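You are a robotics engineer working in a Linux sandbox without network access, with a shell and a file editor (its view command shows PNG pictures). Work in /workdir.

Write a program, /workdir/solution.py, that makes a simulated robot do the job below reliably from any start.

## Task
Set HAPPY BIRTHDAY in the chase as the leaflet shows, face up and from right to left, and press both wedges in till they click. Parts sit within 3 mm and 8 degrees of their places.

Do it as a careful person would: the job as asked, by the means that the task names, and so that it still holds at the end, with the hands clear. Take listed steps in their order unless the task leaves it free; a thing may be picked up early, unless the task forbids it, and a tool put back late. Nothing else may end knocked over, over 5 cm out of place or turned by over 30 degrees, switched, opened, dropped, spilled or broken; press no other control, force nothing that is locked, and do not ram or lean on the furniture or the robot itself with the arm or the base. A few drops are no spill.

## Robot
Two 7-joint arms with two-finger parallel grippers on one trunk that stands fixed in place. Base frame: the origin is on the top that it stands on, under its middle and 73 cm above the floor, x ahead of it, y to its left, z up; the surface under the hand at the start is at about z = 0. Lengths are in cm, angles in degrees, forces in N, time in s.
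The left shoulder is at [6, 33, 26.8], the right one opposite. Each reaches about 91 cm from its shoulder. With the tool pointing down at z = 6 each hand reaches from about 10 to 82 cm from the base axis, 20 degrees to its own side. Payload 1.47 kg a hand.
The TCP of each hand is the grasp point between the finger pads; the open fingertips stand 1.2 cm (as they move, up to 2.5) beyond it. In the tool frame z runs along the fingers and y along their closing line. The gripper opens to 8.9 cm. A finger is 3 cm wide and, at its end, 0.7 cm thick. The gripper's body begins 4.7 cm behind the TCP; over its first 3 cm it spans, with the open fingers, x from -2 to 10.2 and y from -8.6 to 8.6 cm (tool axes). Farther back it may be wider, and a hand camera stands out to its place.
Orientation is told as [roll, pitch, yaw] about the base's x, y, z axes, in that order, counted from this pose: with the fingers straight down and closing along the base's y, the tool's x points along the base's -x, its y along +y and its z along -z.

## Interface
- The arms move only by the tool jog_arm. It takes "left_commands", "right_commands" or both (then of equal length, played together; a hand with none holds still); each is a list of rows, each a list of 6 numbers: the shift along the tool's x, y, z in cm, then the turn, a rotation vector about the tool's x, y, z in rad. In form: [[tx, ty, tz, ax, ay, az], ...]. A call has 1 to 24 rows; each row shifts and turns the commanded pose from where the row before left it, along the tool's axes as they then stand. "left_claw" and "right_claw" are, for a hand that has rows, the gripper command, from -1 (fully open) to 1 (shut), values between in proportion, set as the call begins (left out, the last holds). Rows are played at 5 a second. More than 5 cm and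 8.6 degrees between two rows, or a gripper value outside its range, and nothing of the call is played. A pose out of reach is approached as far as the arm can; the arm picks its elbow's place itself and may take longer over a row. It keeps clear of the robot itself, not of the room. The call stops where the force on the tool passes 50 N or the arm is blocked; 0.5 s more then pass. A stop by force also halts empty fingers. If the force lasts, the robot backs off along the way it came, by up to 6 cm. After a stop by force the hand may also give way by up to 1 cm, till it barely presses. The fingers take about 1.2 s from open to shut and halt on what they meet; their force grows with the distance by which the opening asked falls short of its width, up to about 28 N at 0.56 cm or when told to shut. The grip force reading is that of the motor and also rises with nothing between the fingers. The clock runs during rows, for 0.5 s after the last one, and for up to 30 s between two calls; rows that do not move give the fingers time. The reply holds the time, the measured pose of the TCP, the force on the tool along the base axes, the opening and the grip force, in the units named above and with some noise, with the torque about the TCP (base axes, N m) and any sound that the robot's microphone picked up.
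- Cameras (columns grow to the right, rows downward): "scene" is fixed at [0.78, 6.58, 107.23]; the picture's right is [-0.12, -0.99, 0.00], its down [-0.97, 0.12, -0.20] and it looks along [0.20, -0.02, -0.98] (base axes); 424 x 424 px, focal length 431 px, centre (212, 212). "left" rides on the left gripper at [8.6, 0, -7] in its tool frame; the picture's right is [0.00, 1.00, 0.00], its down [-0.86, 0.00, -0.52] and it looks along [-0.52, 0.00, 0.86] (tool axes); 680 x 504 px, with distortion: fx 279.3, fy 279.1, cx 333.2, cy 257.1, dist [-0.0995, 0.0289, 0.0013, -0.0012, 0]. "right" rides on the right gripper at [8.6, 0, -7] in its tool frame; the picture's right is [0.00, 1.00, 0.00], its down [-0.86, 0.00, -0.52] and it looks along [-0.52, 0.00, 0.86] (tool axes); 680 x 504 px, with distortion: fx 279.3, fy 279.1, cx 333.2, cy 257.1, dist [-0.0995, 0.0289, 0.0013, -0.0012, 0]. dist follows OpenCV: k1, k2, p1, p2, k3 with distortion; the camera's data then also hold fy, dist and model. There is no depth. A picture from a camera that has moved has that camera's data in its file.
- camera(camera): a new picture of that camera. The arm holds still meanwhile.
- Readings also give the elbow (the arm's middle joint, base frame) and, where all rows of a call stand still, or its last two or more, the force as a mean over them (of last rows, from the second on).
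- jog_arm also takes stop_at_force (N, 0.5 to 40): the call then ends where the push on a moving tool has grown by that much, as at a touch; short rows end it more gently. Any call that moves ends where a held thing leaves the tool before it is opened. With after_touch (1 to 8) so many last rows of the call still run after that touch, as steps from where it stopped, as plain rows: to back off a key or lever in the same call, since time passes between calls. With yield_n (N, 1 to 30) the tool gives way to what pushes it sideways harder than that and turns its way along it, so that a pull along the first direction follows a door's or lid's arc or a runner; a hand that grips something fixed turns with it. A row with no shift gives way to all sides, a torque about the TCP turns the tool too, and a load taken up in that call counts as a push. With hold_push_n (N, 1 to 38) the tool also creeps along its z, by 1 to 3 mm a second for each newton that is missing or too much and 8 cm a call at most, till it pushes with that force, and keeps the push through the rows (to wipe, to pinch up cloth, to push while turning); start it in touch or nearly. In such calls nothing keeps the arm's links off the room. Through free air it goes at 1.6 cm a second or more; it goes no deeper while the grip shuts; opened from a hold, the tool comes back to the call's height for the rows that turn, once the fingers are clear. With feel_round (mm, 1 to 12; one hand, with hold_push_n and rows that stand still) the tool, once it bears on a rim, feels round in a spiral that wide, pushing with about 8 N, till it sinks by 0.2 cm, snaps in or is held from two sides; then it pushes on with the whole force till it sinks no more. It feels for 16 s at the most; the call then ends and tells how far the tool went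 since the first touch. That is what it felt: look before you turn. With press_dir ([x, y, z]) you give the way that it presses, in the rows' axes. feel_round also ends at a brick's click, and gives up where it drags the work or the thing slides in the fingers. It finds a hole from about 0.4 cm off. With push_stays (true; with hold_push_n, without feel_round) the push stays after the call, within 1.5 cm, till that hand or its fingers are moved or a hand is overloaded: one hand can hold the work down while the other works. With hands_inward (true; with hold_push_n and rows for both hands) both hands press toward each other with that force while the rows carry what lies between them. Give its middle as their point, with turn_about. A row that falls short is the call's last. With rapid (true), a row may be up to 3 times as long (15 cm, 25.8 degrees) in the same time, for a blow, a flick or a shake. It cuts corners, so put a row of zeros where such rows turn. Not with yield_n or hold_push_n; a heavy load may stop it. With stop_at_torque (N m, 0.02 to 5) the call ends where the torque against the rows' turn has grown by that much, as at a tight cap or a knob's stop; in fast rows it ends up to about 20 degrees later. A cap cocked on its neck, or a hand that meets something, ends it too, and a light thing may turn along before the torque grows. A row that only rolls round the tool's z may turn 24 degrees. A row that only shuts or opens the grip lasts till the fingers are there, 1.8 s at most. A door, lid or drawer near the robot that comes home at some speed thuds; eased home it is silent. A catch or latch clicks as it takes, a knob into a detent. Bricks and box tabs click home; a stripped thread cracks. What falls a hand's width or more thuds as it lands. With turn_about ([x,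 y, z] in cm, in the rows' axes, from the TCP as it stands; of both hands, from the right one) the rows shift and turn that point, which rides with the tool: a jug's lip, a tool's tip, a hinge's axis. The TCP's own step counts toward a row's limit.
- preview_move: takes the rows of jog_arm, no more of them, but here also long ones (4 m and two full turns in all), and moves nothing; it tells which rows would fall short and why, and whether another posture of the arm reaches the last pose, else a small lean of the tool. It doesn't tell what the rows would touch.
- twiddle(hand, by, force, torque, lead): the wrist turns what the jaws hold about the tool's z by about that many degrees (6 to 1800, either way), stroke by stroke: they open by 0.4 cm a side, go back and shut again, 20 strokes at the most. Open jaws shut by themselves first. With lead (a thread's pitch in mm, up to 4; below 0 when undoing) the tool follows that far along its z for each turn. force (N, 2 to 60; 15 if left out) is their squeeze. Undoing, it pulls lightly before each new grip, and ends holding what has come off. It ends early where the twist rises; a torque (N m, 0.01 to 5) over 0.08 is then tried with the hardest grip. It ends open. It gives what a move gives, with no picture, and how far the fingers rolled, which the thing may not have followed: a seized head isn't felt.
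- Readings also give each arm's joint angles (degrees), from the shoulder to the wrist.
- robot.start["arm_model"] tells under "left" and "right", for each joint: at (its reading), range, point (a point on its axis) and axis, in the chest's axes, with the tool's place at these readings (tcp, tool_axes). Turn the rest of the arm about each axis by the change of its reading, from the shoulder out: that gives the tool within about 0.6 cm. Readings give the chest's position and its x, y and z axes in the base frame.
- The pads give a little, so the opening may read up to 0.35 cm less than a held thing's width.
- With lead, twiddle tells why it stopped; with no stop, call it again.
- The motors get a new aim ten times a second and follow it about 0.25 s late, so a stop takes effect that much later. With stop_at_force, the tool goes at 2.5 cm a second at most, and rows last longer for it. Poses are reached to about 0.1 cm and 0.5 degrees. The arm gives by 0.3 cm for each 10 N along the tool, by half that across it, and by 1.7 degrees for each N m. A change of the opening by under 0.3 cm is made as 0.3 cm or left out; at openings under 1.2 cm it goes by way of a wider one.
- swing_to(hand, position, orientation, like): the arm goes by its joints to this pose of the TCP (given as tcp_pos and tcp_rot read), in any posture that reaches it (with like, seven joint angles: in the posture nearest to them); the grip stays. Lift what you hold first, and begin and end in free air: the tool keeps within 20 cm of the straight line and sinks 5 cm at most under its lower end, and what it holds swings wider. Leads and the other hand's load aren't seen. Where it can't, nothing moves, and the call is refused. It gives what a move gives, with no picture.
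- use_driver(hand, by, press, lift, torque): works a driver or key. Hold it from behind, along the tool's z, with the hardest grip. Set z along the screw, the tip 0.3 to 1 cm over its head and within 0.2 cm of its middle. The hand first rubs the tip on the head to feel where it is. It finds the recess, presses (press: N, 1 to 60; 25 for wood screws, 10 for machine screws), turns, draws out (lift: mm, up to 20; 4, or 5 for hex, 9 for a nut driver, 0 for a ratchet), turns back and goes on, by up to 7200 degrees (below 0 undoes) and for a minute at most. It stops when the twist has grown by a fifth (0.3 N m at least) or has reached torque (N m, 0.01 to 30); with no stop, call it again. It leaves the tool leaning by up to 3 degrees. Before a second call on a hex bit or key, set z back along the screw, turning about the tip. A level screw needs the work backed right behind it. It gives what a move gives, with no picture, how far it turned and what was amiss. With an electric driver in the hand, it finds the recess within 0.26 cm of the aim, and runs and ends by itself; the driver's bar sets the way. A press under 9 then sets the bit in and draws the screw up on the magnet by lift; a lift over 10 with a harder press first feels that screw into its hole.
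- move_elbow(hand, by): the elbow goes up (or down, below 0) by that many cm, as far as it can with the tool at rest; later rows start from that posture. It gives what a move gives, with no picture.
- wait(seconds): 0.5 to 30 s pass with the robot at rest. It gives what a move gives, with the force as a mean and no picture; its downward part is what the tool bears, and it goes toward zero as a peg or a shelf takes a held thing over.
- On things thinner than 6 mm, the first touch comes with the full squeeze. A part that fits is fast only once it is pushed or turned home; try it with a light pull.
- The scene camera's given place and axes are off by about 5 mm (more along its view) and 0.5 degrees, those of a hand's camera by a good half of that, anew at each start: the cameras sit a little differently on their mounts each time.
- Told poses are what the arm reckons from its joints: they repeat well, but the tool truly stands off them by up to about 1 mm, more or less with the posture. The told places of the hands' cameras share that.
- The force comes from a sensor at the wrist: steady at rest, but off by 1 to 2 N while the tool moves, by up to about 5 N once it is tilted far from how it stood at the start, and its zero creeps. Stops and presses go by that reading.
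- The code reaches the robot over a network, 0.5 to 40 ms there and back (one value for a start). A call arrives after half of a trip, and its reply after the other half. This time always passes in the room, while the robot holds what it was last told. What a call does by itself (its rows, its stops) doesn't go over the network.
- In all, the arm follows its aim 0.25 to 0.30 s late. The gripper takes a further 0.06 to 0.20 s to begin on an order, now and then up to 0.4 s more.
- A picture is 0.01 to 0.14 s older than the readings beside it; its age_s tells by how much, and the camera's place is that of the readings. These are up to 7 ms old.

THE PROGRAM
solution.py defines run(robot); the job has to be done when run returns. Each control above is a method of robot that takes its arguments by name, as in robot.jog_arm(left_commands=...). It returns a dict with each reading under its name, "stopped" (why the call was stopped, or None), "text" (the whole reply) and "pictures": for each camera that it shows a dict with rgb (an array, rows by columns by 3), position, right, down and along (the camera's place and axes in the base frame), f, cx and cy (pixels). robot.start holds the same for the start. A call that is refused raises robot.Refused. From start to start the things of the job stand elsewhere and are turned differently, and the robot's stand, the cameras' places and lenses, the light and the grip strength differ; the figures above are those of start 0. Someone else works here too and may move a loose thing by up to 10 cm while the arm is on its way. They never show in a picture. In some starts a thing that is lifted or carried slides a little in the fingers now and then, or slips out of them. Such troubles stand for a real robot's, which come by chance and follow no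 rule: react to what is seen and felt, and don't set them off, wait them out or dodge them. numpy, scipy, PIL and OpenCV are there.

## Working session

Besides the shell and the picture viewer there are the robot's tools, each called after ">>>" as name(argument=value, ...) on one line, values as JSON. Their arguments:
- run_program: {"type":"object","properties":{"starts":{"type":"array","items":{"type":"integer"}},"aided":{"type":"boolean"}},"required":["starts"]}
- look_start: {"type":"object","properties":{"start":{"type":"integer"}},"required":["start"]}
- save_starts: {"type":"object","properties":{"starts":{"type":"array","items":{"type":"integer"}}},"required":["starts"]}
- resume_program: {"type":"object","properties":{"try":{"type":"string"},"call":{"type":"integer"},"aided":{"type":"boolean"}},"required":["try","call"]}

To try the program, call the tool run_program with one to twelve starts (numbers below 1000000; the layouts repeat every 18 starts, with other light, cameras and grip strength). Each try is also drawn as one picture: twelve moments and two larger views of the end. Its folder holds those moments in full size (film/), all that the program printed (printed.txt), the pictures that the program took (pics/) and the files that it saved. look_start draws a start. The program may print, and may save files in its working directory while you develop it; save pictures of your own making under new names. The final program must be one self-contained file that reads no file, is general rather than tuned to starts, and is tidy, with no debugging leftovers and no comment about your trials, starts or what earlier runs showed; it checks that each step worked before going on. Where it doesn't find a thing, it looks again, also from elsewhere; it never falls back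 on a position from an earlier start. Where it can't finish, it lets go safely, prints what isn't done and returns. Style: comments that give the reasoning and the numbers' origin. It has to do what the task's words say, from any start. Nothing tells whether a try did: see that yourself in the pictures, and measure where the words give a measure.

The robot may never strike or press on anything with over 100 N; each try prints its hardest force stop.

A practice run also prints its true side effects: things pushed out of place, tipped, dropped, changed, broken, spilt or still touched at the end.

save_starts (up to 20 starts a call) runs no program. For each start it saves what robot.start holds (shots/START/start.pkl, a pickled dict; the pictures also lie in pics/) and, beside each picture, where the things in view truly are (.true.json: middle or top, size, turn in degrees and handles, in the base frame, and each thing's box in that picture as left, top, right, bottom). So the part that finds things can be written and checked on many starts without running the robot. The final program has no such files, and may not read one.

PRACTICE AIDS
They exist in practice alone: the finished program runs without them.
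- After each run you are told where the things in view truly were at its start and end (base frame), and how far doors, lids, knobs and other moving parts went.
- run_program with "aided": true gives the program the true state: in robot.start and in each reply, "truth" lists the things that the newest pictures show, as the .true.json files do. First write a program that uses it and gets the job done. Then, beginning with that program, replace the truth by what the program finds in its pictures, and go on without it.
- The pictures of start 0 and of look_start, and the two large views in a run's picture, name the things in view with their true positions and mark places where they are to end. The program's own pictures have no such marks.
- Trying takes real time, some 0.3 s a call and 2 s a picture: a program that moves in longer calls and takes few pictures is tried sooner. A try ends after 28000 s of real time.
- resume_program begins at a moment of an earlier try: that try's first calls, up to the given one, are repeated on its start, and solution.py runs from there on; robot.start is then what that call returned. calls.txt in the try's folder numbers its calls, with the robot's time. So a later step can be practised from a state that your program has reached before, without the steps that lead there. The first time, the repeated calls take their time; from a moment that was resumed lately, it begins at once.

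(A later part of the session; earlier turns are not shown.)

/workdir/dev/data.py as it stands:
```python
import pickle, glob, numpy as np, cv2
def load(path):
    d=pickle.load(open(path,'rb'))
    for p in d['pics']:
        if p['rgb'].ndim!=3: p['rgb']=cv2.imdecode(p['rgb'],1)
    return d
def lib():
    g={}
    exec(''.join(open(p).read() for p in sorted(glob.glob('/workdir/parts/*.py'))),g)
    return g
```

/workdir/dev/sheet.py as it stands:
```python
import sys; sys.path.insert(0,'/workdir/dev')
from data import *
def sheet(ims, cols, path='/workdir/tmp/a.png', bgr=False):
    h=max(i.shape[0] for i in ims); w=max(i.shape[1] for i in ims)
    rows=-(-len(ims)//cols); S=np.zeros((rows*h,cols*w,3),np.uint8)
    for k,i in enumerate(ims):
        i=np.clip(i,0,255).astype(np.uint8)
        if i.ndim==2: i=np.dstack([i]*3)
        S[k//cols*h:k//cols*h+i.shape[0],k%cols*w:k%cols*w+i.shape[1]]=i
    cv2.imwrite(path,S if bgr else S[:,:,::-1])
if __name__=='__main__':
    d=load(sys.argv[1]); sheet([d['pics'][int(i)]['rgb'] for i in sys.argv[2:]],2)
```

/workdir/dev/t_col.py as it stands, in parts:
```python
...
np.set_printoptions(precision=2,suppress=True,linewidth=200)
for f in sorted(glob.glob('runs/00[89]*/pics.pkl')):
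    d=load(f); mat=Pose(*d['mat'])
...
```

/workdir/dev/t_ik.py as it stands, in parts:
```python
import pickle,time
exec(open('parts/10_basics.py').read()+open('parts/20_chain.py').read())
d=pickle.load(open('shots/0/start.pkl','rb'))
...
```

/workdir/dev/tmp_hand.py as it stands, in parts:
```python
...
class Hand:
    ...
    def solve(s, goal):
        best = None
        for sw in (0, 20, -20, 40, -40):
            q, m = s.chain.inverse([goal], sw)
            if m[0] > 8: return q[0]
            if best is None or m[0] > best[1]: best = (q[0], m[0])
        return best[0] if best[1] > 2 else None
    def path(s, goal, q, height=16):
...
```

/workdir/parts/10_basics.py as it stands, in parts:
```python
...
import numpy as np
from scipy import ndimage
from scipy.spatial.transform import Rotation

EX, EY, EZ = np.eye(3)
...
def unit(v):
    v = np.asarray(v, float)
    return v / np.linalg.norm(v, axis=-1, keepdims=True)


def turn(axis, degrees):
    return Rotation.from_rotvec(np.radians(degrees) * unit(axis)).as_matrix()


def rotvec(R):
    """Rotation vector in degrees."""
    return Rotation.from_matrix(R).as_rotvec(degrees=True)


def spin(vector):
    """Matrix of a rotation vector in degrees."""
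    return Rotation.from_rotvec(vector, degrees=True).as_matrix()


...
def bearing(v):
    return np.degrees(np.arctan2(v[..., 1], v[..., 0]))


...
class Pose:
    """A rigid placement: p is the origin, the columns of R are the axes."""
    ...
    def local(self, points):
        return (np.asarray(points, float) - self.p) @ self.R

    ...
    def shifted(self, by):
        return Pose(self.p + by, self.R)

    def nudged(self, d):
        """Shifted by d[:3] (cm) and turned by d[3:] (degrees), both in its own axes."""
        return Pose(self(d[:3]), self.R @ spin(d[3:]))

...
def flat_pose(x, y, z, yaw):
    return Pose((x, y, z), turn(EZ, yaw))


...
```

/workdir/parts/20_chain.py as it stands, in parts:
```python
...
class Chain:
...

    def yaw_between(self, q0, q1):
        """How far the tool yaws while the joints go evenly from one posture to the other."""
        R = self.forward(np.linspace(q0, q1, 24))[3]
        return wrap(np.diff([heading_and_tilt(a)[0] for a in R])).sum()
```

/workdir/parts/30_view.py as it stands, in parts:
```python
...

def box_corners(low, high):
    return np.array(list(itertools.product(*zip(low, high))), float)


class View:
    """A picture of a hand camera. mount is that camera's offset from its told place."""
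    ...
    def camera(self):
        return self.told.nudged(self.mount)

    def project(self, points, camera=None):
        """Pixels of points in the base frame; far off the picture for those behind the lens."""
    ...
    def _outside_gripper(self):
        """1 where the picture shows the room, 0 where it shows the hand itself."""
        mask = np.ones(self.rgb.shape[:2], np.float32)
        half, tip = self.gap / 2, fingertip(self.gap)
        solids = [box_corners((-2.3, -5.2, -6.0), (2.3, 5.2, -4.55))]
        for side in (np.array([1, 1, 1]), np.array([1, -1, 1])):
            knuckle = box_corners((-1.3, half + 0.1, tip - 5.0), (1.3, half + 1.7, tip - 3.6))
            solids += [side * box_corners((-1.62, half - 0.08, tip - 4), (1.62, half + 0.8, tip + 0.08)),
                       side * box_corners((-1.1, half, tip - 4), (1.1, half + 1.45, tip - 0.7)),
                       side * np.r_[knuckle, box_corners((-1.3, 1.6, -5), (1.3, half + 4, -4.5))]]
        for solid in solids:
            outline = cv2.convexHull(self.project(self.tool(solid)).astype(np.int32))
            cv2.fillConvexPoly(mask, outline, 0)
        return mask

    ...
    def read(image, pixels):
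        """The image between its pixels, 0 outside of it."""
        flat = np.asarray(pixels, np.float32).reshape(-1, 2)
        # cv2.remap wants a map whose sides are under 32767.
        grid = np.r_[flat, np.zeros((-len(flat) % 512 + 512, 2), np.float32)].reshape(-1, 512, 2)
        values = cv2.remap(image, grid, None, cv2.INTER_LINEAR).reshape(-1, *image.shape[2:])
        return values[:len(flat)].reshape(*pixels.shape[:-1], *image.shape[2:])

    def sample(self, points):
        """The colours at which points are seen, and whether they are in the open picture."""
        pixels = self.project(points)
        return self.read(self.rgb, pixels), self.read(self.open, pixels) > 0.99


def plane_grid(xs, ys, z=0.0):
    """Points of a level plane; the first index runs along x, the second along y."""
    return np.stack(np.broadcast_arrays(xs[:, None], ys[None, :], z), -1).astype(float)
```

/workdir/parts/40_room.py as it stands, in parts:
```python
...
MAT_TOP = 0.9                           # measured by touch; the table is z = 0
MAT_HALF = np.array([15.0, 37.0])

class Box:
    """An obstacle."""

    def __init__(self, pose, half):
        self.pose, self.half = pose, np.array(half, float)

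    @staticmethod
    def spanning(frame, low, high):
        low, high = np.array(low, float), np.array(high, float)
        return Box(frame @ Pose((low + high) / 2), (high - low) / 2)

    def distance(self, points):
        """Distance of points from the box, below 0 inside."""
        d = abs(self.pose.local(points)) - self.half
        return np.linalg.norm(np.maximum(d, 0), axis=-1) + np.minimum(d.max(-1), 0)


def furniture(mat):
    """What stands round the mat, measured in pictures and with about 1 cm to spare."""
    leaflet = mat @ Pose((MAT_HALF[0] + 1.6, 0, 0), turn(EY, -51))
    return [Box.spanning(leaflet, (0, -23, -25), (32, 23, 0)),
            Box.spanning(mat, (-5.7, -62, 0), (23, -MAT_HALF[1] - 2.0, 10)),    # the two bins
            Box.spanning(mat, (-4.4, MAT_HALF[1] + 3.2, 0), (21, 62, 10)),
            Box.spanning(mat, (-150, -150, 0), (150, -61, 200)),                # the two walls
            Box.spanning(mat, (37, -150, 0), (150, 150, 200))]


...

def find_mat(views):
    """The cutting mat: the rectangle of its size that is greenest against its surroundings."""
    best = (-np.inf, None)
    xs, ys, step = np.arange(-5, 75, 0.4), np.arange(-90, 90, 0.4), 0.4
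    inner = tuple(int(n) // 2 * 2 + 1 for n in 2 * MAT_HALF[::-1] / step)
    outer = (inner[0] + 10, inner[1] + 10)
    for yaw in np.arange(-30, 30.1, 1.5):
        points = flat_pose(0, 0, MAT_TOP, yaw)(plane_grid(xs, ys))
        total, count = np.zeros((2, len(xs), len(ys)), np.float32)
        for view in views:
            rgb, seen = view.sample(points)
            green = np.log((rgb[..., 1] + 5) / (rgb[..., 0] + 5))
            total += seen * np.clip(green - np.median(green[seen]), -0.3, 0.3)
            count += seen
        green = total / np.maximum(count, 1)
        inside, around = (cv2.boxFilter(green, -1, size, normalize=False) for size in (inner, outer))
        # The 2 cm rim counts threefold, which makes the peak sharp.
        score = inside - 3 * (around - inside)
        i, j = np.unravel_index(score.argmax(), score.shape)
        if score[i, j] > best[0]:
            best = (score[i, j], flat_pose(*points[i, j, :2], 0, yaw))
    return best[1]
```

View /workdir/tmp/a.png

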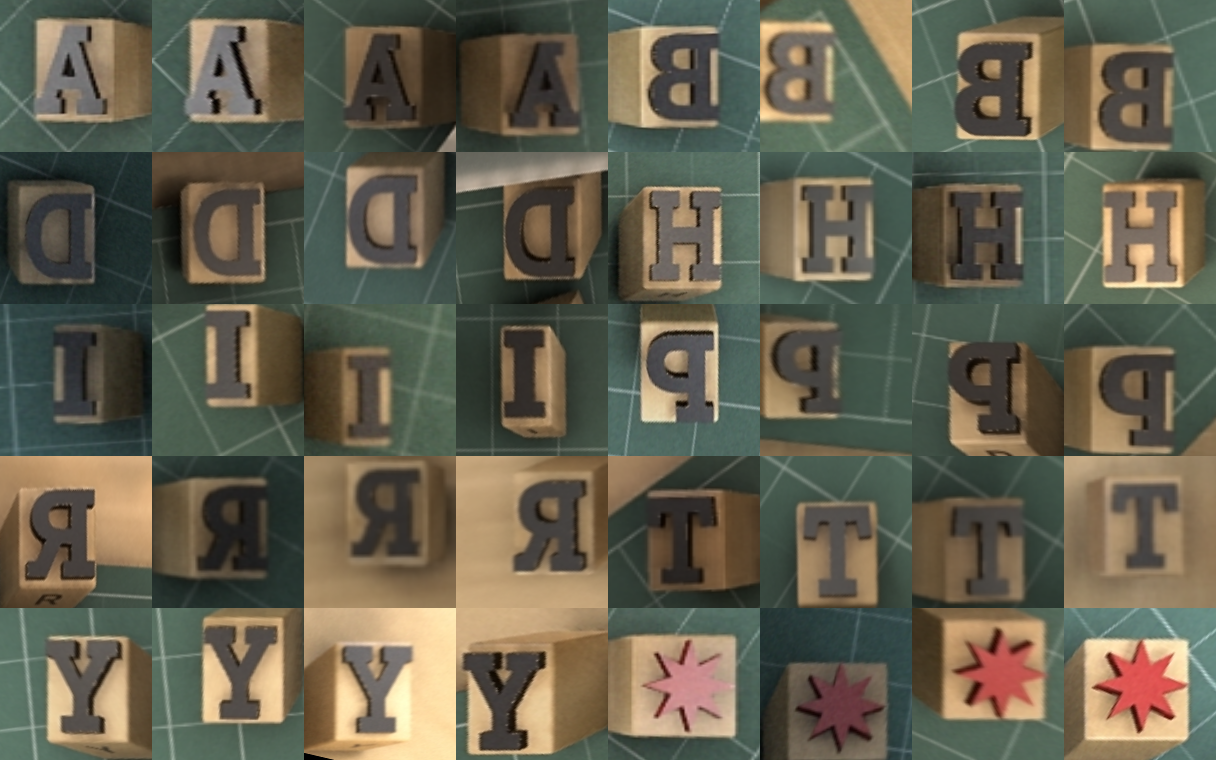

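```bash
cd /workdir; python3 - <<'E'
import re
s=open('parts/20_chain.py').read()
s=s[:s.index('\n    def yaw_between')]
open('parts/20_chain.py','w').write(s)
s=open('parts/40_room.py').read()
i=s.index('class Box:'); j=s.index('def furniture')
box=s[i:j]
open('parts/40_room.py','w').write(s[:i]+s[j:])
s=open('parts/30_view.py').read()
bc='''def box_corners(low, high):
    return np.array(list(itertools.product(*zip(low, high))), float)


'''
s=s.replace(bc,'')
open('parts/30_view.py','w').write(s)
b=open('parts/10_basics.py').read()
b+='\n\n'+bc+'''class Box:
    """A solid, as an obstacle and as something that hides what lies behind it."""

    def __init__(self, pose, half):
        self.pose, self.half = pose, np.array(half, float)

    @staticmethod
    def spanning(frame, low, high):
        low, high = np.array(low, float), np.array(high, float)
        return Box(frame @ Pose((low + high) / 2), (high - low) / 2)

    def corners(self, margin=0.0):
        return self.pose(box_corners(-self.half - margin, self.half + margin))

    def distance(self, points):
        """Distance of points from the box, below 0 inside."""
        d = abs(self.pose.local(points)) - self.half
        return np.linalg.norm(np.maximum(d, 0), axis=-1) + np.minimum(d.max(-1), 0)

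    def hides(self, points, eye):
        """Whether the line of sight to each point passes through it; its own skin is seen."""
        a, half = self.pose.local(points), self.half - 0.02
        way = self.pose.local(eye) - a + 1e-9
        enter, leave = np.sort([(-half - a) / way, (half - a) / way], axis=0)
        return np.maximum(enter.max(-1), 0) < np.minimum(leave.min(-1), 1)
'''
open('parts/10_basics.py','w').write(b)
E
cat > parts/33_fit.py <<'E'


# ---------------------------------------------------------------- fitting shapes to pictures

class Shape:
    """A thing's edges as a row of points, and the boxes (low and high corner) that fill it.

    An edge is (start, end) or (start, end, side): the latter shows only from that side.
    """

    def __init__(self, edges, solids, spacing=0.2):
        rows = []
        for a, b, *side in edges:
            a, b = np.array(a, float), np.array(b, float)
            n = max(1, round(np.linalg.norm(b - a) / spacing))
            rows += [(a + (b - a) * (k + 0.5) / n, unit(b - a), side[0] if side else np.zeros(3))
                     for k in range(n)]
        self.points, self.tangents, self.sides = np.array(rows).transpose(1, 0, 2)
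        self.solids = np.array(solids, float)
        self.low, self.high = self.solids[:, 0].min(0), self.solids[:, 1].max(0)
        self.corners = box_corners(self.low, self.high)

    def boxes(self, pose):
        return [Box.spanning(pose, low, high) for low, high in self.solids]

    def visible(self, pose, view, others=()):
        points, eye = pose(self.points), view.camera.p
        seen = view.shows(points) & (((pose.local(eye) - self.points) * self.sides).sum(1) >= 0)
        for box in (*self.boxes(pose), *others):
            seen[seen] = ~box.hides(points[seen], eye)
        return seen


def loop(corners):
    return list(zip(corners, np.roll(corners, -1, 0)))


def rectangle(x0, x1, y0, y1, z):
    return np.array([(x0, y0, z), (x1, y0, z), (x1, y1, z), (x0, y1, z)], float)


def prism(outline, along):
    """The edges of an outline drawn out along a vector."""
    outline = np.array(outline, float)
    return loop(outline) + loop(outline + along) + list(zip(outline, outline + along))


def find_edges(view, points, tangents, reach):
    """Looks across each edge point, reach pixels either way, for the nearest clear edge.

    Gives its offset in pixels, its clearness (0 to 1), and the pixels that the point moves
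    across its edge for each cm along x, y and z.
    """
    pixels = view.project(points)
    moves = np.stack([view.project(points + 0.01 * axis) - pixels for axis in np.eye(3)], 1) / 0.01
    along = unit((tangents[:, :, None] * moves).sum(1) + 1e-9)
    across = along[:, ::-1] * (1, -1)
    steps = np.arange(-reach - 1.5, reach + 1.6, 0.5)
    line = pixels[:, None] + steps[:, None] * across[:, None]
    profile = sum(view.read(view.rgb, line + k * along[:, None]) for k in (-1, 0, 1)) / 3
    contrast = np.linalg.norm(profile[:, 4:] - profile[:, :-4], axis=2)
    contrast /= profile.mean((1, 2))[:, None] + 20
    before, here, after = contrast[:, :-2], contrast[:, 1:-1], contrast[:, 2:]
    steps = steps[3:-3]
    # Only a peak is an edge; the root keeps a faint edge nearby from losing to a strong one.
    merit = ((here >= before) & (here >= after)) * np.sqrt(here) * np.exp(-0.5 * (steps / reach) ** 2)
    best = np.arange(len(points)), merit.argmax(1)
    bend = np.minimum(before[best] - 2 * here[best] + after[best], -1e-6)
    offset = steps[best[1]] + np.clip(0.25 * (before[best] - after[best]) / bend, -0.5, 0.5)
    # The grain alone makes contrasts of up to about 0.04.
    clearness = np.clip((here[best] - 0.04) / 0.12, 0, 1) * (merit[best] > 0)
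    return offset, clearness, (moves * across[:, None]).sum(2)


def fit(shape, pose, views, play, others=(), reach=3.0):
    """Moves the shape until its edges lie on those in the pictures.

    play is how far the given pose may be off: x, y, z in cm and the turns about them in degrees.
    Gives the pose and the share of the visible edges that the pictures bear out.
    """
    first, support = pose, 0.0
    reaches = [reach * 0.7 ** k for k in range(9) if reach * 0.7 ** k > 1.5] + [1.5, 1.5, 1.5]
    for reach in reaches:
        found = []
        for view in views:
            seen = shape.visible(pose, view, others)
            if seen.sum() >= 12:
                points = pose(shape.points[seen])
                offset, clearness, moves = find_edges(view, points, shape.tangents[seen] @ pose.R.T, reach)
                found.append(np.c_[offset, clearness, moves, np.radians(np.cross(points - pose.p, moves))])
        if not found:
            return first, 0.0
        found = np.concatenate(found)
        offset, clearness, J = found[:, 0], found[:, 1], found[:, 2:]
        gone, d = np.r_[pose.p - first.p, rotvec(pose.R @ first.R.T)], np.zeros(6)
        stiffness = 1 / np.square(play)
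        for _ in range(4):
            weight = clearness / (1 + ((offset - J @ d) / (0.4 * reach)) ** 2)
            weighted = J.T * weight / (0.6 * reach) ** 2
            d = np.linalg.solve(weighted @ J + np.diag(stiffness), weighted @ offset - stiffness * gone)
        pose, support = Pose(pose.p + d[:3], spin(d[3:]) @ pose.R), weight.mean()
    return pose, support
E
python3 - <<'E'
s=open('/workdir/parts/30_view.py').read()
s=s.replace('''    def sample(self, points):
        """The colours at which points are seen, and whether they are in the open picture."""
        pixels = self.project(points)
        return self.read(self.rgb, pixels), self.read(self.open, pixels) > 0.99
''','''    def shows(self, points):
        return self.read(self.open, self.project(points)) > 0.99

    def sample(self, points):
        """The colours at which points are seen, and whether they are in the open picture."""
        pixels = self.project(points)
        return self.read(self.rgb, pixels), self.read(self.open, pixels) > 0.99
''').replace("        mask = np.ones(self.rgb.shape[:2], np.float32)\n","        mask = np.pad(np.ones(np.subtract(self.rgb.shape[:2], 8), np.float32), 4)\n")
open('/workdir/parts/30_view.py','w').write(s)
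E
cat > dev/t_avg.py <<'E'
import sys; sys.path.insert(0,'/workdir/dev')
from data import *
from sheet import sheet
globals().update(lib())
best={}; ends=[]
for f in sorted(glob.glob('runs/00[89]*/pics.pkl')):
    d=load(f)
    for p in d['pics']:
        if not p['tag'].startswith(('close','around')): continue
        v=View(p,p['gap'],np.zeros(6))
        for t in p['truth']:
            if 'block' in t['name'] and t['tilt']==0 and t['centre'][2]>2:
                w=t['size'][0]/2
                S=Shape(prism(rectangle(-w,w,-1.3,1.3,0),(0,0,2.1)),[((-w,-1.3,0),(w,1.3,2.1))])
                T=flat_pose(*t['centre'][:2],0.9,t['yaw'])
                dist=np.linalg.norm(v.camera.p-T.p)
                if dist>20 or not v.shows(T(S.corners)).all(): continue
                # silhouette against green first
                g=np.log((v.rgb[...,0]+5)/(v.rgb[...,1]+5)); keep=v.rgb
                v.rgb=np.dstack([np.clip((g+0.15)*600,0,100)]*3).astype(np.float32); v.rgb=cv2.GaussianBlur(v.rgb,(0,0),1)
                T1,s=fit(S,T,[v],(.4,.4,.3,.5,.5,1),reach=12); v.rgb=keep
                T2,s=fit(S,T1,[v],(.2,.2,.3,.5,.5,1),reach=2)
                g=plane_grid(np.arange(-1.49,1.5,.02),np.arange(1.49,-1.5,-.02),2.25).transpose(1,0,2)
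                rgb,seen=v.sample(T2(g)); e=T2.local(v.camera.p)
                if s>0.5: best.setdefault(t['name'],[]).append((rgb,s,e))
                if abs(e[1])>5 and s>0.5 and ' h ' in t['name'] or ' i ' in t['name'] and abs(e[1])>4 or 'star' in t['name'] and abs(e[1])>5:
                    sg=np.sign(e[1]); xs=np.arange(-1.49,1.5,.03)*-sg; zs=np.arange(2.6,-.4,-.03)
                    P=np.stack(np.broadcast_arrays(xs[None],sg*1.3,zs[:,None]),-1); im=v.sample(T2(P))[0].astype(np.uint8).copy()
                    cv2.putText(im,t['name'].replace('letter ','')[:1]+('+' if sg>0 else '-'),(2,12),0,.5,(255,0,255)); ends.append(im)
pickle.dump(best,open('tmp/gl.pkl','wb'))
print({k:len(v) for k,v in best.items()}); sheet(ends,12)
E
python3 dev/t_avg.py
```

```text
{'star block': 13, 'letter p block': 18, 'letter a block': 18, 'letter d block': 13, 'letter b block': 9, 'letter i block': 6, 'letter t block': 8, 'letter h block': 22, 'letter y block': 6, 'letter r block': 2}
```

View /workdir/tmp/a.png

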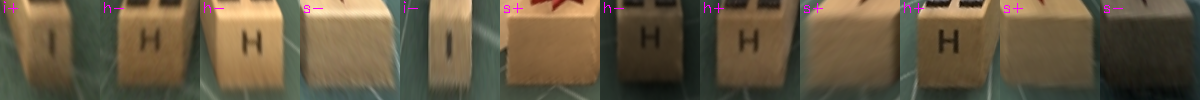

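```bash
cd /workdir; cat > dev/t_avg2.py <<'E'
import sys; sys.path.insert(0,'/workdir/dev')
from data import *
from sheet import sheet
B=pickle.load(open('tmp/gl.pkl','rb')); ims=[]; A={}
for k in sorted(B):
    L=[]
    for rgb,s,e in B[k]:
        f=rgb[...,1]-0.6*rgb[...,2]; c=f[25:-25,50:-50]; lo,hi=np.percentile(c,[15,92]); f=np.clip((f-lo)/(hi-lo),-.1,1.1).astype(np.float32)
        L.append((f,s,e))
    m=np.median([f for f,_,_ in L],0).astype(np.float32)
    for it in range(2):
        acc=[];W=[]
        for f,s,e in L:
            r=cv2.matchTemplate(f,m[14:-14,26:-26],cv2.TM_CCOEFF_NORMED); _,sc,_,loc=cv2.minMaxLoc(r)
            acc.append((f,loc[0]-26,loc[1]-14)); W.append(max(sc,0)**12)
        W=np.array(W); mx,my=np.average([a[1:] for a in acc],0,W)
        m=np.average([cv2.warpAffine(f,np.float32([[1,0,mx-x],[0,1,my-y]]),(150,150)) for f,x,y in acc],0,W).astype(np.float32)
    A[k]=m
    im=cv2.resize(np.clip(m,0,1)*255,(300,300),interpolation=cv2.INTER_CUBIC); im=np.dstack([im]*3)
    for t in range(0,300,25): im[t,::3]=(255,0,0) if t%50==0 else (0,160,255); im[::3,t]=(255,0,0) if t%50==0 else (0,160,255)
    ims.append(im)
pickle.dump(A,open('tmp/glavg.pkl','wb')); sheet(ims,5)
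E
python3 dev/t_avg2.py
```

```text
(no output)
```

View /workdir/tmp/a.png

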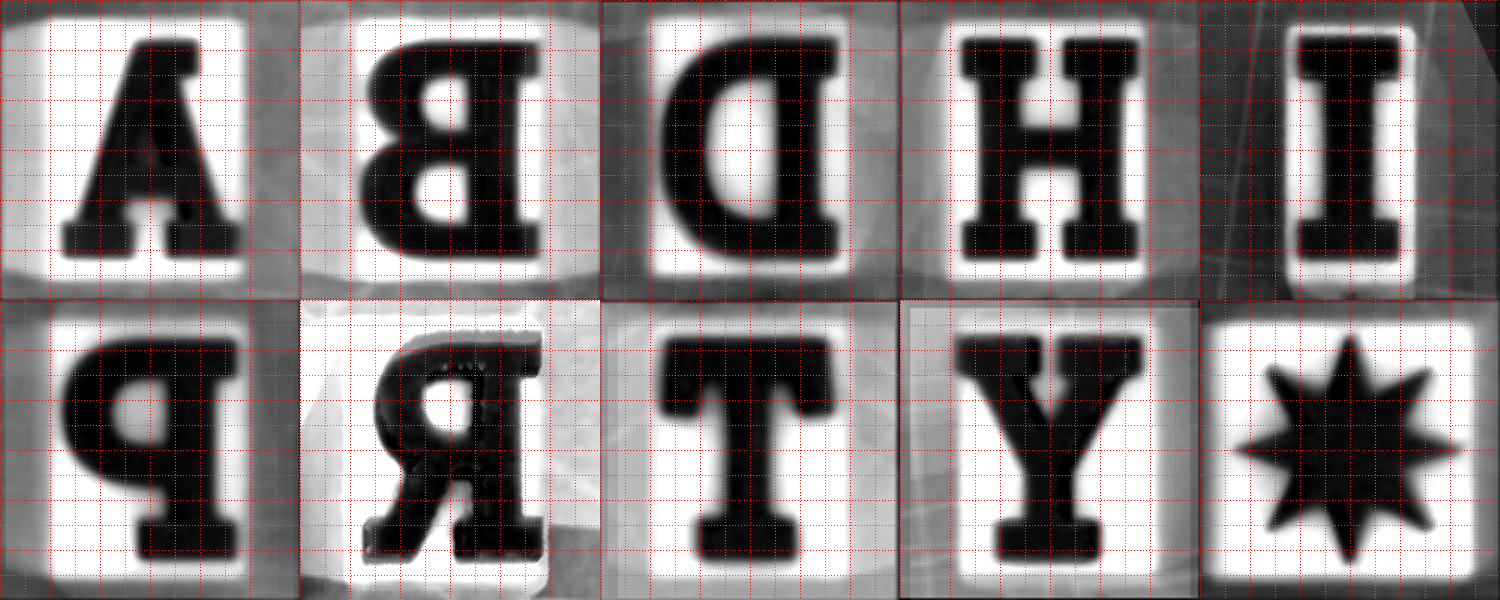

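```bash
cd /workdir; cat > parts/35_shapes.py <<'E'


# ---------------------------------------------------------------- the things of the job
# All sizes were measured in close pictures. A part's origin is the middle of the face that it
# stands on in the chase, and its axes are then the chase's: x to the right as seen from the
# FRONT label, y to the back, z up.

BODY, TYPE_HIGH, ROW_DEPTH = 2.15, 2.3, 2.6     # a block without and with its raised sign
RIM, BAR_HIGH = 0.9, 1.4                        # above the chase's floor
BED = np.array([8.42, 3.51])                    # half of the chase's inside
FLOOR = 1.1                                     # the chase's floor above the mat


def stroke(x0, x1, y0, y1, slant=0.0):
    return [(x0, y0), (x1, y0), (x1 + slant, y1), (x0 + slant, y1)]


def bowl(left, y0, y1):
    """A letter's round part, from its stem to the left: 0.42 thick there, 0.36 above and below."""
    t, high = np.linspace(-np.pi / 2, np.pi / 2, 13), (y1 - y0) / 2
    wide = min(high + 0.2, 1.1)
    outer, inner = ([(0.3, y0 + dy), *np.c_[left + wide - (wide - dx) * np.cos(t),
                                            y0 + high + (high - dy) * np.sin(t)], (0.3, y1 - dy)]
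                    for dx, dy in ((0, 0), (0.42, 0.36)))
    return outer + inner[::-1]


def head(x0, x1):
    return stroke(x0, x1, 0.75, 1.1)


def foot(x0, x1):
    return stroke(x0, x1, -1.1, -0.75)


def stem(x, top=1.1):
    return stroke(x - 0.21, x + 0.21, -1.1, top)


# The signs as they show from above, that is mirrored.
SIGNS = {
    "A": [stroke(-0.82, -0.4, -1.1, 1.1, 0.68), stroke(0.4, 0.82, -1.1, 1.1, -0.66), head(0, 0.47),
          stroke(-0.4, 0.4, -0.48, -0.15), foot(-0.86, -0.17), foot(0.17, 0.86)],
    "B": [stem(0.43), head(0.3, 0.86), foot(0.3, 0.86), bowl(-0.79, -0.14, 1.1), bowl(-0.86, -1.1, 0.2)],
    "D": [stem(0.47), head(0.3, 0.86), foot(0.3, 0.86), bowl(-0.86, -1.1, 1.1)],
    "H": [stem(-0.51), stem(0.51), stroke(-0.5, 0.5, -0.16, 0.19), head(-0.86, -0.15),
          head(0.15, 0.86), foot(-0.86, -0.15), foot(0.15, 0.86)],
    "I": [stem(0), head(-0.49, 0.49), foot(-0.49, 0.49)],
    "P": [stem(0.41), head(0.3, 0.86), foot(-0.1, 0.86), bowl(-0.86, -0.35, 1.1)],
    "R": [stem(0.44), head(0.3, 0.86), foot(0.05, 0.86), bowl(-0.74, -0.28, 1.1),
          stroke(-0.86, -0.44, -1.1, 0, 0.58), foot(-0.86, -0.38)],
    "T": [stem(0), head(-0.86, 0.86), foot(-0.49, 0.49), stroke(-0.86, -0.5, 0.36, 1),
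          stroke(0.5, 0.86, 0.36, 1)],
    "Y": [stem(0, 0), foot(-0.49, 0.49), head(-0.9, -0.1), head(0.1, 0.9),
          stroke(-0.22, 0.2, -0.18, 0.9, -0.58), stroke(-0.2, 0.22, -0.18, 0.9, 0.58)],
    "star": [[(radius * np.cos(k * np.pi / 8), radius * np.sin(k * np.pi / 8))
              for k, radius in enumerate((1.18, 0.53) * 8)]]}
WIDTH = {sign: {"I": 1.3, "star": 2.6}.get(sign, 2.0) for sign in SIGNS}


def drawn(sign):
    """A block's face at 100 cells a cm, 1 where the sign is; the first index runs along x."""
    half = np.array([WIDTH[sign], ROW_DEPTH]) / 2
    face = np.zeros(np.rint(200 * half).astype(int), np.uint8)
    for outline in SIGNS[sign]:
        cv2.fillPoly(face, [np.rint((outline + half) * 100 - 0.5).astype(np.int32)[:, ::-1]], 1)
    return face


def block_shape(width, sign=None):
    x, y = width / 2, ROW_DEPTH / 2
    edges = prism(rectangle(-x, x, -y, y, 0), (0, 0, BODY))
    outlines = cv2.findContours(drawn(sign), cv2.RETR_LIST, cv2.CHAIN_APPROX_NONE)[0] if sign else ()
    for outline in outlines:
        corners = (cv2.approxPolyDP(outline, 2, True)[:, 0, ::-1] + 0.5) / 100 - (x, y)
        for a, b in loop(corners):
            if np.linalg.norm(b - a) > 0.17:
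                # The sign's walls are dark too, so on the near side it seems to end at their foot.
                out = np.cross((*(b - a), 0), EZ)
                edges += [((*a, BODY), (*b, BODY), out), ((*a, TYPE_HIGH), (*b, TYPE_HIGH), -out)]
    return Shape(edges, [((-x, -y, 0), (x, y, BODY))])


def chase_shape():
    (x, y), notch = BED, 0.85
    end = np.array([(x, -y), (x, -notch), (9.22, -notch), (9.22, notch), (x, notch), (x, y)])
    edges = prism(np.c_[np.r_[end, -end], np.zeros(12)], (0, 0, RIM))
    edges += prism(rectangle(-10.4, 10.4, -5.09, 5.09, -FLOOR), (0, 0, FLOOR + RIM))
    edges += loop(rectangle(-4.02, 4.02, -4.85, -3.79, RIM))
    solids = [((-10.4, -5.09, -FLOOR), (10.4, 5.09, 0))]
    for sx, sy in itertools.product((1, -1), repeat=2):
        solids += [np.sort(np.array(pair) * (sx, sy, 1), 0) for pair in (
            ((-1, y, -1), (10.4, 5.09, RIM)), ((x, notch, -1), (10.4, 5.09, RIM)),
            ((9.22, -1, -1), (10.4, 5.09, RIM)))]
    return Shape(edges, solids, 0.3)


# A wedge is chamfered on both broad faces over the 0.8 cm next to its tip.
WEDGE_SIDE = [(x, -1.25, z) for x, z in ((0.4, 0), (0.7, 0.8), (0.7, 3.4), (-0.7, 3.4), (-0.7, 0.8), (-0.4, 0))]
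SHAPES = {sign: block_shape(WIDTH[sign], sign) for sign in SIGNS}
SHAPES["wedge"] = Shape(prism(WEDGE_SIDE, (0, 2.5, 0)), [((-0.7, -1.25, 0.8), (0.7, 1.25, 3.4)),
                                                        ((-0.4, -1.25, 0), (0.4, 1.25, 3.4))])
SHAPES["bar"] = Shape(prism(rectangle(-9.15, 9.15, -0.8, 0.8, 0), (0, 0, BAR_HIGH)),
                      [((-9.15, -0.8, 0), (9.15, 0.8, BAR_HIGH))])
SHAPES["chase"] = chase_shape()
E
cat > dev/t_shape.py <<'E'
import sys; sys.path.insert(0,'/workdir/dev')
from data import *
from sheet import sheet
globals().update(lib())
A=pickle.load(open('tmp/glavg.pkl','rb')); ims=[]
for k,m in A.items():
    s=k.split()[1].upper() if 'letter' in k else 'star'
    im=cv2.resize(np.clip(m,0,1)*200,(300,300),interpolation=cv2.INTER_CUBIC); im=np.dstack([im]*3).astype(np.uint8).copy()
    S=SHAPES[s]
    for p,sd in zip(S.points,S.sides):
        if p[2]>2.2 : continue
        q=(int(150+p[0]*100),int(150-p[1]*100)); cv2.circle(im,q,2,(255,0,0),-1)
        if sd.any(): e=p+unit(sd)*.08; cv2.line(im,q,(int(150+e[0]*100),int(150-e[1]*100)),(0,255,0))
    ims.append(im)
sheet(ims,5)
E
python3 dev/t_shape.py
```

```text
(no output)
```

View /workdir/tmp/a.png

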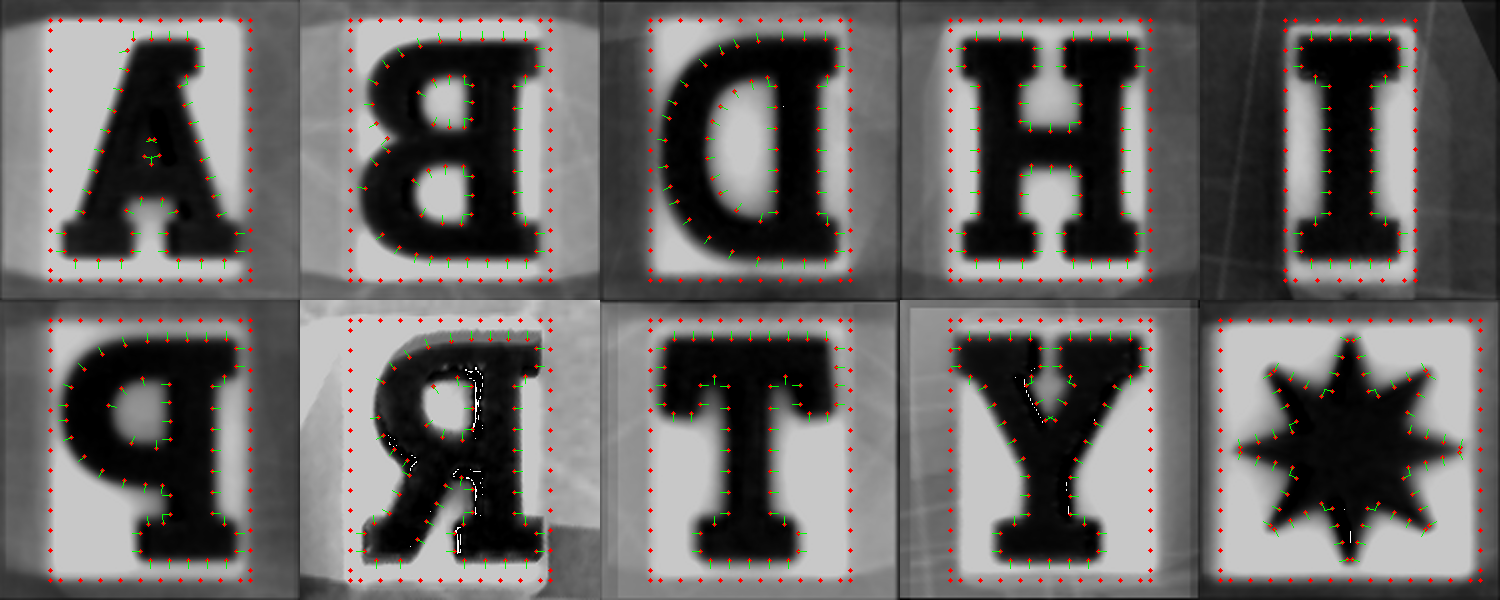

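```bash
cd /workdir; python3 - <<'E'
s=open('parts/40_room.py').read()
s=s[:s.index('\n\ndef find_mat')]
open('parts/40_room.py','w').write(s)
s=open('parts/10_basics.py').read()
s=s.replace("from scipy import ndimage\n","from scipy import ndimage\nfrom scipy.optimize import least_squares\n")
open('parts/10_basics.py','w').write(s)
E
cat > parts/45_find.py <<'E'


# ---------------------------------------------------------------- finding things

# Features are differences of logarithms, so that a colour cast only adds a constant to them.
def greenness(rgb):
    return np.log(rgb + 8) @ (-1.0, 1.0, 0.0)


def greyness(rgb):
    """The chase against both the green mat and the wooden table."""
    return np.log(rgb + 8) @ (0.3, -1.3, 1.0)


def redness(rgb):
    """The wedges and the brown bar; weighed so that the mat and the table come out alike."""
    return np.log(rgb + 8) @ (1.0, -1.5, 0.0)


def inkiness(rgb):
    """A sign against its wood. The signs are glossy, so their lack of yellow counts as well."""
    return rgb @ (0.0, -1.0, 0.6)


def patchwork(half, step, *patches):
    """A template of the given half size, painted with (x0, x1, y0, y1, value) in turn."""
    xs, ys = (np.arange(-round(h / step), round(h / step) + 1) * step for h in half)
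    template = np.zeros((len(xs), len(ys)), np.float32)
    for x0, x1, y0, y1, value in patches:
        cover = np.outer(np.clip(np.minimum(xs - x0, x1 - xs) / step + 0.5, 0, 1),
                         np.clip(np.minimum(ys - y0, y1 - ys) / step + 0.5, 0, 1))
        template += cover * (value - template)
    return template


def match(views, feature, plane, templates, step, slack, yaws):
    """Slides the templates over a plane, up to slack cm from its origin and turned by the yaws.

    Gives (correlation, name, pose) for each template and yaw, the best first.
    """
    size = np.max([template.shape for template in templates.values()], 0) + 2 * round(slack / step)
    n = int(np.hypot(*size) / 2) + 1
    points = plane(plane_grid(*[np.arange(-n, n + 1) * step] * 2))
    samples = [view.sample(points) for view in views]
    count = sum(seen.astype(int) for _, seen in samples)
    if not count.any():
        return []
    values = sum(feature(rgb) * seen for rgb, seen in samples) / np.maximum(count, 1)
    values = np.where(count, values - np.median(values[count > 0]), 0).astype(np.float32)
    # A faint chequer keeps blank stretches from correlating by chance.
    floor = 0.25 * values[count > 0].std() * (np.indices(size).sum(0) % 2).astype(np.float32)
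    found = []
    for yaw in yaws:
        R = turn(EZ, yaw)
        to_values = np.c_[R[:2, :2], n - R[:2, :2] @ (size - 1) / 2][::-1][:, [1, 0, 2]]
        patch = floor + cv2.warpAffine(values, to_values, (int(size[1]), int(size[0])),
                                       flags=cv2.INTER_LINEAR | cv2.WARP_INVERSE_MAP)
        for name, template in templates.items():
            scores = cv2.matchTemplate(patch, template, cv2.TM_CCOEFF_NORMED)
            _, score, _, (j, i) = cv2.minMaxLoc(scores)
            x, y = ((i, j) - (np.array(scores.shape) - 1) / 2) * step
            found.append((score, name, plane @ Pose(R @ (x, y, 0), R)))
    return sorted(found, key=lambda one: -one[0])


MAT_SHAPE = Shape(loop(rectangle(-MAT_HALF[0], MAT_HALF[0], -MAT_HALF[1], MAT_HALF[1], MAT_TOP)),
                  [((*-MAT_HALF, 0), (*MAT_HALF, MAT_TOP))], 1.0)
RESTING = np.array([1.0, 1.0, 0.02, 0.05, 0.05, 8.0])       # the play of what lies on a known level


def find_mat(views):
    (x, y), step = MAT_HALF, 0.5
    template = patchwork(MAT_HALF + 2, step, (-99, 99, -99, 99, -1), (-x, x, -y, y, 1),
                         (2 - x, x - 2, 2 - y, y - 2, 0.2))
    # The search spans what the arms can reach.
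    pose = match(views, greenness, Pose((35, 0, MAT_TOP)), {"mat": template}, step, 35,
                 np.arange(-30, 31, 2))[0][2]
    return fit(MAT_SHAPE, pose.shifted(-MAT_TOP * EZ), views, RESTING, reach=5)[0]


def find_chase(views, near, slack, yaws):
    """A rough pose from its grey rim; the yellow label tells the front."""
    step = 0.2 if slack < 5 else 0.4
    template = patchwork((11.8, 6.5), step, (-99, 99, -99, 99, -1), (-10.4, 10.4, -5.09, 5.09, 1),
                         (-BED[0], BED[0], -BED[1], BED[1], 0), (-4.02, 4.02, -4.85, -3.79, -2.5))
    found = match(views, greyness, near.shifted(RIM * EZ), {"chase": template}, step, slack, yaws)
    return (found[0][2].shifted(-RIM * EZ), found[0][0]) if found else (near, 0.0)


def calibrate(views, chase):
    """The camera's offset on its mount and the chase's pose, from views all round the chase.

    Each picture alone tells where the chase is as seen from the camera; only the right offset
    makes them agree on one level chase at its known height.
    """
    shape, sights = SHAPES["chase"], []
    for view in views:
        pose = find_chase([view], chase, 2, np.arange(-4, 5))[0]
        pose, support = fit(shape, pose, [view], (1, 1, 1, 2, 2, 2), reach=6)
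        if support > 0.35:
            points = shape.points[shape.visible(pose, view)][::10]
            sights.append((view, points, view.project(pose(points))))

    def misfit(x):
        there = chase.nudged((x[6], x[7], 0, 0, 0, x[8]))
        off = [view.project(there(points), view.told.nudged(x[:6])) - pixels for view, points, pixels in sights]
        # The mount is told to about 0.3 cm and 0.3 degrees. The points of a picture err
        # together, by the 0.05 cm of the arm's own reckoning: about 4 pixels for each.
        return np.r_[np.concatenate(off).ravel() / 4, x[:6] / 0.3]

    if len(sights) < 3:
        return None
    x = least_squares(misfit, np.zeros(9), loss="soft_l1").x
    return x[:6], chase.nudged((x[6], x[7], 0, 0, 0, x[8]))
E
cat > dev/t_cal.py <<'E'
import sys,time; sys.path.insert(0,'/workdir/dev')
from data import *
globals().update(lib())
np.set_printoptions(precision=2,suppress=True,linewidth=200)
out={}
for f in sorted(glob.glob('runs/00[89]*/pics.pkl')):
    d=load(f); mounts={'left':np.zeros(6),'right':np.zeros(6)}
    V=[View(p,p['gap'],mounts[p['hand']]) for p in d['pics']]
    t0=time.time(); mat=find_mat(V[:2]); t1=time.time()
    ch,sc=find_chase(V[:2],mat.shifted(2*EZ),35,np.arange(0,360,6)); t2=time.time()
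    ch2,s=fit(SHAPES['chase'],ch,V[:2],RESTING,reach=4)
    tr=[t for t in d['pics'][0]['truth'] if 'chase' in t['name']][0]
    print(f[9:16],'mat',mat.p[:2],round(bearing(mat.R[:,0]),2),'chase %.2f'%sc,ch2.p,round(bearing(ch2.R[:,0]),1),'%.2f'%s,tr['centre'],tr['yaw'],'%.1f %.1f'%(t1-t0,t2-t1))
    for h in mounts:
        vs=[v for v,p in zip(V,d['pics']) if p['hand']==h and v.shows(ch2(SHAPES['chase'].points)).mean()>0.6]
        t0=time.time(); r=calibrate(vs,ch2)
        if r: mounts[h][:]=r[0]; print('   ',h,len(vs),r[0],r[1].p,round(bearing(r[1].R[:,0]),2),[round(fit(SHAPES['chase'],r[1],[v],np.full(6,1e-4))[1],2) for v in vs],'%.1f'%(time.time()-t0)); ch3=r[1]
        else: print('   ',h,len(vs),None)
    mat,s=fit(MAT_SHAPE,mat,V[:10],RESTING,reach=5); print('    mat',mat.p,round(bearing(mat.R[:,0]),2),round(s,2))
    out[f]=dict(mounts=mounts,mat=(mat.p,mat.R),chase=(ch3.p,ch3.R))
pickle.dump(out,open('tmp/cal.pkl','wb'))
E
python3 dev/t_cal.py
```

```text
start13 mat [ 36.24 -21.53] 0.19 chase 0.80 [ 30.18 -21.7    2.12] -89.8 0.63 [29.5, -22.0, 1.9] -90.0 0.1 0.1
    left 1 None
    right 5 [-0.83  1.04 -0.22  0.97  1.75 -1.37] [ 29.89 -21.84   2.12] -87.39 [np.float64(0.48), np.float64(0.27), np.float64(0.35), np.float64(0.23), np.float64(0.16)] 0.3
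    mat [ 36.24 -21.69   0.  ] 0.24 0.38
start2/ mat [ 35.67 -12.17] -0.02 chase 0.74 [ 29.78 -12.     2.08] -90.2 0.53 [29.5, -12.0, 1.9] -90.0 0.1 0.1
    left 1 None
    right 3 [ 0.11  0.13 -0.71 -0.21  0.27  0.23] [ 29.72 -11.98   2.08] -90.4 [np.float64(0.69), np.float64(0.55), np.float64(0.44)] 0.2
    mat [ 35.65 -11.94   0.02] 0.01 0.52
start10 mat [ 35.42 -11.52] -0.08 chase 0.80 [ 29.46 -11.74   2.06] -90.1 0.61 [29.5, -12.0, 1.9] -90.0 0.1 0.1
    left 6 [ 0.39  0.01  0.39 -0.24  0.23 -0.46] [ 29.58 -12.     2.06] -89.91 [np.float64(0.53), np.float64(0.36), np.float64(0.39), np.float64(0.56), np.float64(0.37), np.float64(0.34)] 0.4
    right 6 [-0.08 -0.19 -0.52 -0.09  0.46  0.06] [ 29.54 -12.12   2.06] -90.07 [np.float64(0.56), np.float64(0.43), np.float64(0.52), np.float64(0.55), np.float64(0.4), np.float64(0.5)] 0.4
    mat [ 35.59 -12.04   0.1 ] 0.03 0.64
start12 mat [ 35.34 -11.96] -0.15 chase 0.81 [ 29.22 -11.99   1.98] -90.1 0.53 [29.5, -12.0, 1.9] -90.0 0.1 0.1
    left 4 [ 0.22 -0.31 -0.38 -0.21 -0.46  0.87] [ 28.95 -11.92   1.98] -91.13 [np.float64(0.68), np.float64(0.6), np.float64(0.41), np.float64(0.38)] 0.3
    right 5 [-0.37 -0.31 -0.57 -0.34  0.05  0.46] [ 29.46 -12.11   1.98] -90.3 [np.float64(0.43), np.float64(0.43), np.float64(0.45), np.float64(0.72), np.float64(0.28)] 0.3
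    mat [ 35.48 -11.96  -0.04] -0.19 0.39
start14 mat [ 35.54 -11.95] 0.04 chase 0.79 [ 29.61 -12.07   2.08] -89.9 0.55 [29.5, -12.0, 1.9] -90.0 0.1 0.1
    left 5 [ 0.26 -0.19 -0.15 -0.13 -0.55  0.98] [ 29.12 -11.71   2.08] -90.99 [np.float64(0.58), np.float64(0.43), np.float64(0.35), np.float64(0.39), np.float64(0.27)] 0.3
    right 7 [-0.03 -0.05 -0.03 -0.22 -0.25  0.53] [ 29.67 -11.97   2.08] -90.44 [np.float64(0.41), np.float64(0.46), np.float64(0.55), np.float64(0.64), np.float64(0.35), np.float64(0.19), np.float64(0.3)] 0.4
    mat [ 35.56 -11.86  -0.01] -0.24 0.38
start17 mat [35.85  8.45] -0.14 chase 0.80 [30.21  6.24  2.02] 72.3 0.61 [29.8, 5.8, 1.9] 72.0 0.1 0.1
    left 6 [-0.04 -0.19 -0.18 -0.85  0.31 -0.25] [29.95  5.93  2.01] 72.98 [np.float64(0.51), np.float64(0.31), np.float64(0.62), np.float64(0.58), np.float64(0.36), np.float64(0.27)] 0.4
    right 4 [ 0.26  0.13 -0.16  0.02  0.27 -0.16] [29.83  5.73  2.01] 72.34 [np.float64(0.66), np.float64(0.65), np.float64(0.8), np.float64(0.7)] 0.3
    mat [35.52  8.02 -0.07] 0.03 0.63
start3/ mat [35.68  3.41] 0.29 chase 0.80 [29.69  3.15  1.98] -89.2 0.48 [29.5, 3.0, 1.9] -90.0 0.1 0.1
    left 4 [ 0.    0.02 -0.21 -0.18  0.05  0.33] [29.43  2.86  1.98] -89.89 [np.float64(0.69), np.float64(0.64), np.float64(0.64), np.float64(0.62)] 0.2
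    right 4 [0.19 0.07 0.43 0.08 0.1  0.23] [29.51  2.99  1.98] -90.04 [np.float64(0.71), np.float64(0.65), np.float64(0.64), np.float64(0.75)] 0.2
    mat [35.52  2.98 -0.08] 0.14 0.67
start4/ mat [35.59 -1.54] 0.67 chase 0.79 [29.66 -1.64  2.02] -89.4 0.61 [29.5, -2.0, 1.9] -90.0 0.1 0.1
    left 8 [ 0.02  0.6  -0.6   0.28 -0.2  -0.06] [29.52 -1.77  2.02] -90.15 [np.float64(0.63), np.float64(0.54), np.float64(0.28), np.float64(0.21), np.float64(0.48), np.float64(0.41), np.float64(0.54), np.float64(0.54)] 0.5
    right 4 [ 0.36  0.    0.13 -0.21 -0.03  0.36] [29.53 -2.04  2.02] -89.91 [np.float64(0.76), np.float64(0.63), np.float64(0.65), np.float64(0.77)] 0.2
    mat [35.52 -1.98 -0.05] 0.3 0.61
start5/ mat [ 35.16 -11.85] 0.06 chase 0.79 [ 29.32 -14.73   2.07] -90.0 0.59 [29.7, -14.5, 1.9] -90.0 0.1 0.1
    left 5 [ 0.64 -0.49  0.01  0.03 -0.71  0.64] [ 29.45 -14.24   2.07] -90.33 [np.float64(0.56), np.float64(0.27), np.float64(0.33), np.float64(0.34), np.float64(0.35)] 0.3
    right 6 [ 0.21 -0.25 -0.55  0.11 -0.2   0.24] [ 29.74 -14.54   2.07] -90.1 [np.float64(0.73), np.float64(0.64), np.float64(0.6), np.float64(0.78), np.float64(0.68), np.float64(0.54)] 0.4
    mat [ 35.51 -12.03   0.02] 0.09 0.52
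start6/ mat [ 30.84 -16.87] 0.06 chase 0.75 [ 24.44 -16.9    1.98] -92.6 0.36 [24.5, -17.0, 1.9] -90.0 0.1 0.1
    left 2 None
    right 8 [ 0.12  0.21 -0.07 -0.07  0.1   0.02] [ 24.54 -17.1    1.98] -90.01 [np.float64(0.69), np.float64(0.54), np.float64(0.55), np.float64(0.6), np.float64(0.58), np.float64(0.61), np.float64(0.05), np.float64(0.54)] 0.4
    mat [ 30.55 -17.11  -0.06] -0.01 0.58
start7/ mat [ 35.43 -11.91] 0.13 chase 0.79 [ 29.72 -11.98   1.96] -88.3 0.47 [29.5, -12.0, 1.9] -90.0 0.1 0.1
    left 5 [ 0.23  0.28  0.11 -0.14 -0.23 -0.02] [ 29.59 -11.91   1.96] -90.15 [np.float64(0.7), np.float64(0.53), np.float64(0.45), np.float64(0.72), np.float64(0.45)] 0.3
    right 7 [-0.21 -0.18 -0.12 -0.49 -0.16  1.16] [ 29.9  -12.19   1.96] -91.21 [np.float64(0.24), np.float64(0.39), np.float64(0.49), np.float64(0.44), np.float64(0.31), np.float64(0.53), np.float64(0.39)] 0.4
    mat [ 35.6  -12.    -0.14] -0.13 0.5
start9/ mat [ 35.79 -11.87] -0.14 chase 0.79 [ 29.8  -11.67   1.96] -90.1 0.59 [29.5, -12.0, 1.9] -90.0 0.1 0.1
    left 6 [ 0.3   0.04 -0.44  0.09 -0.26  0.28] [ 29.56 -11.82   1.96] -90.42 [np.float64(0.64), np.float64(0.57), np.float64(0.33), np.float64(0.58), np.float64(0.39), np.float64(0.43)] 0.4
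    right 4 [ 0.01  0.09 -0.13 -0.08  0.02 -0.06] [ 29.69 -12.06   1.96] -90.3 [np.float64(0.67), np.float64(0.6), np.float64(0.6), np.float64(0.75)] 0.2
    mat [ 35.65 -12.1   -0.1 ] -0.2 0.66
```

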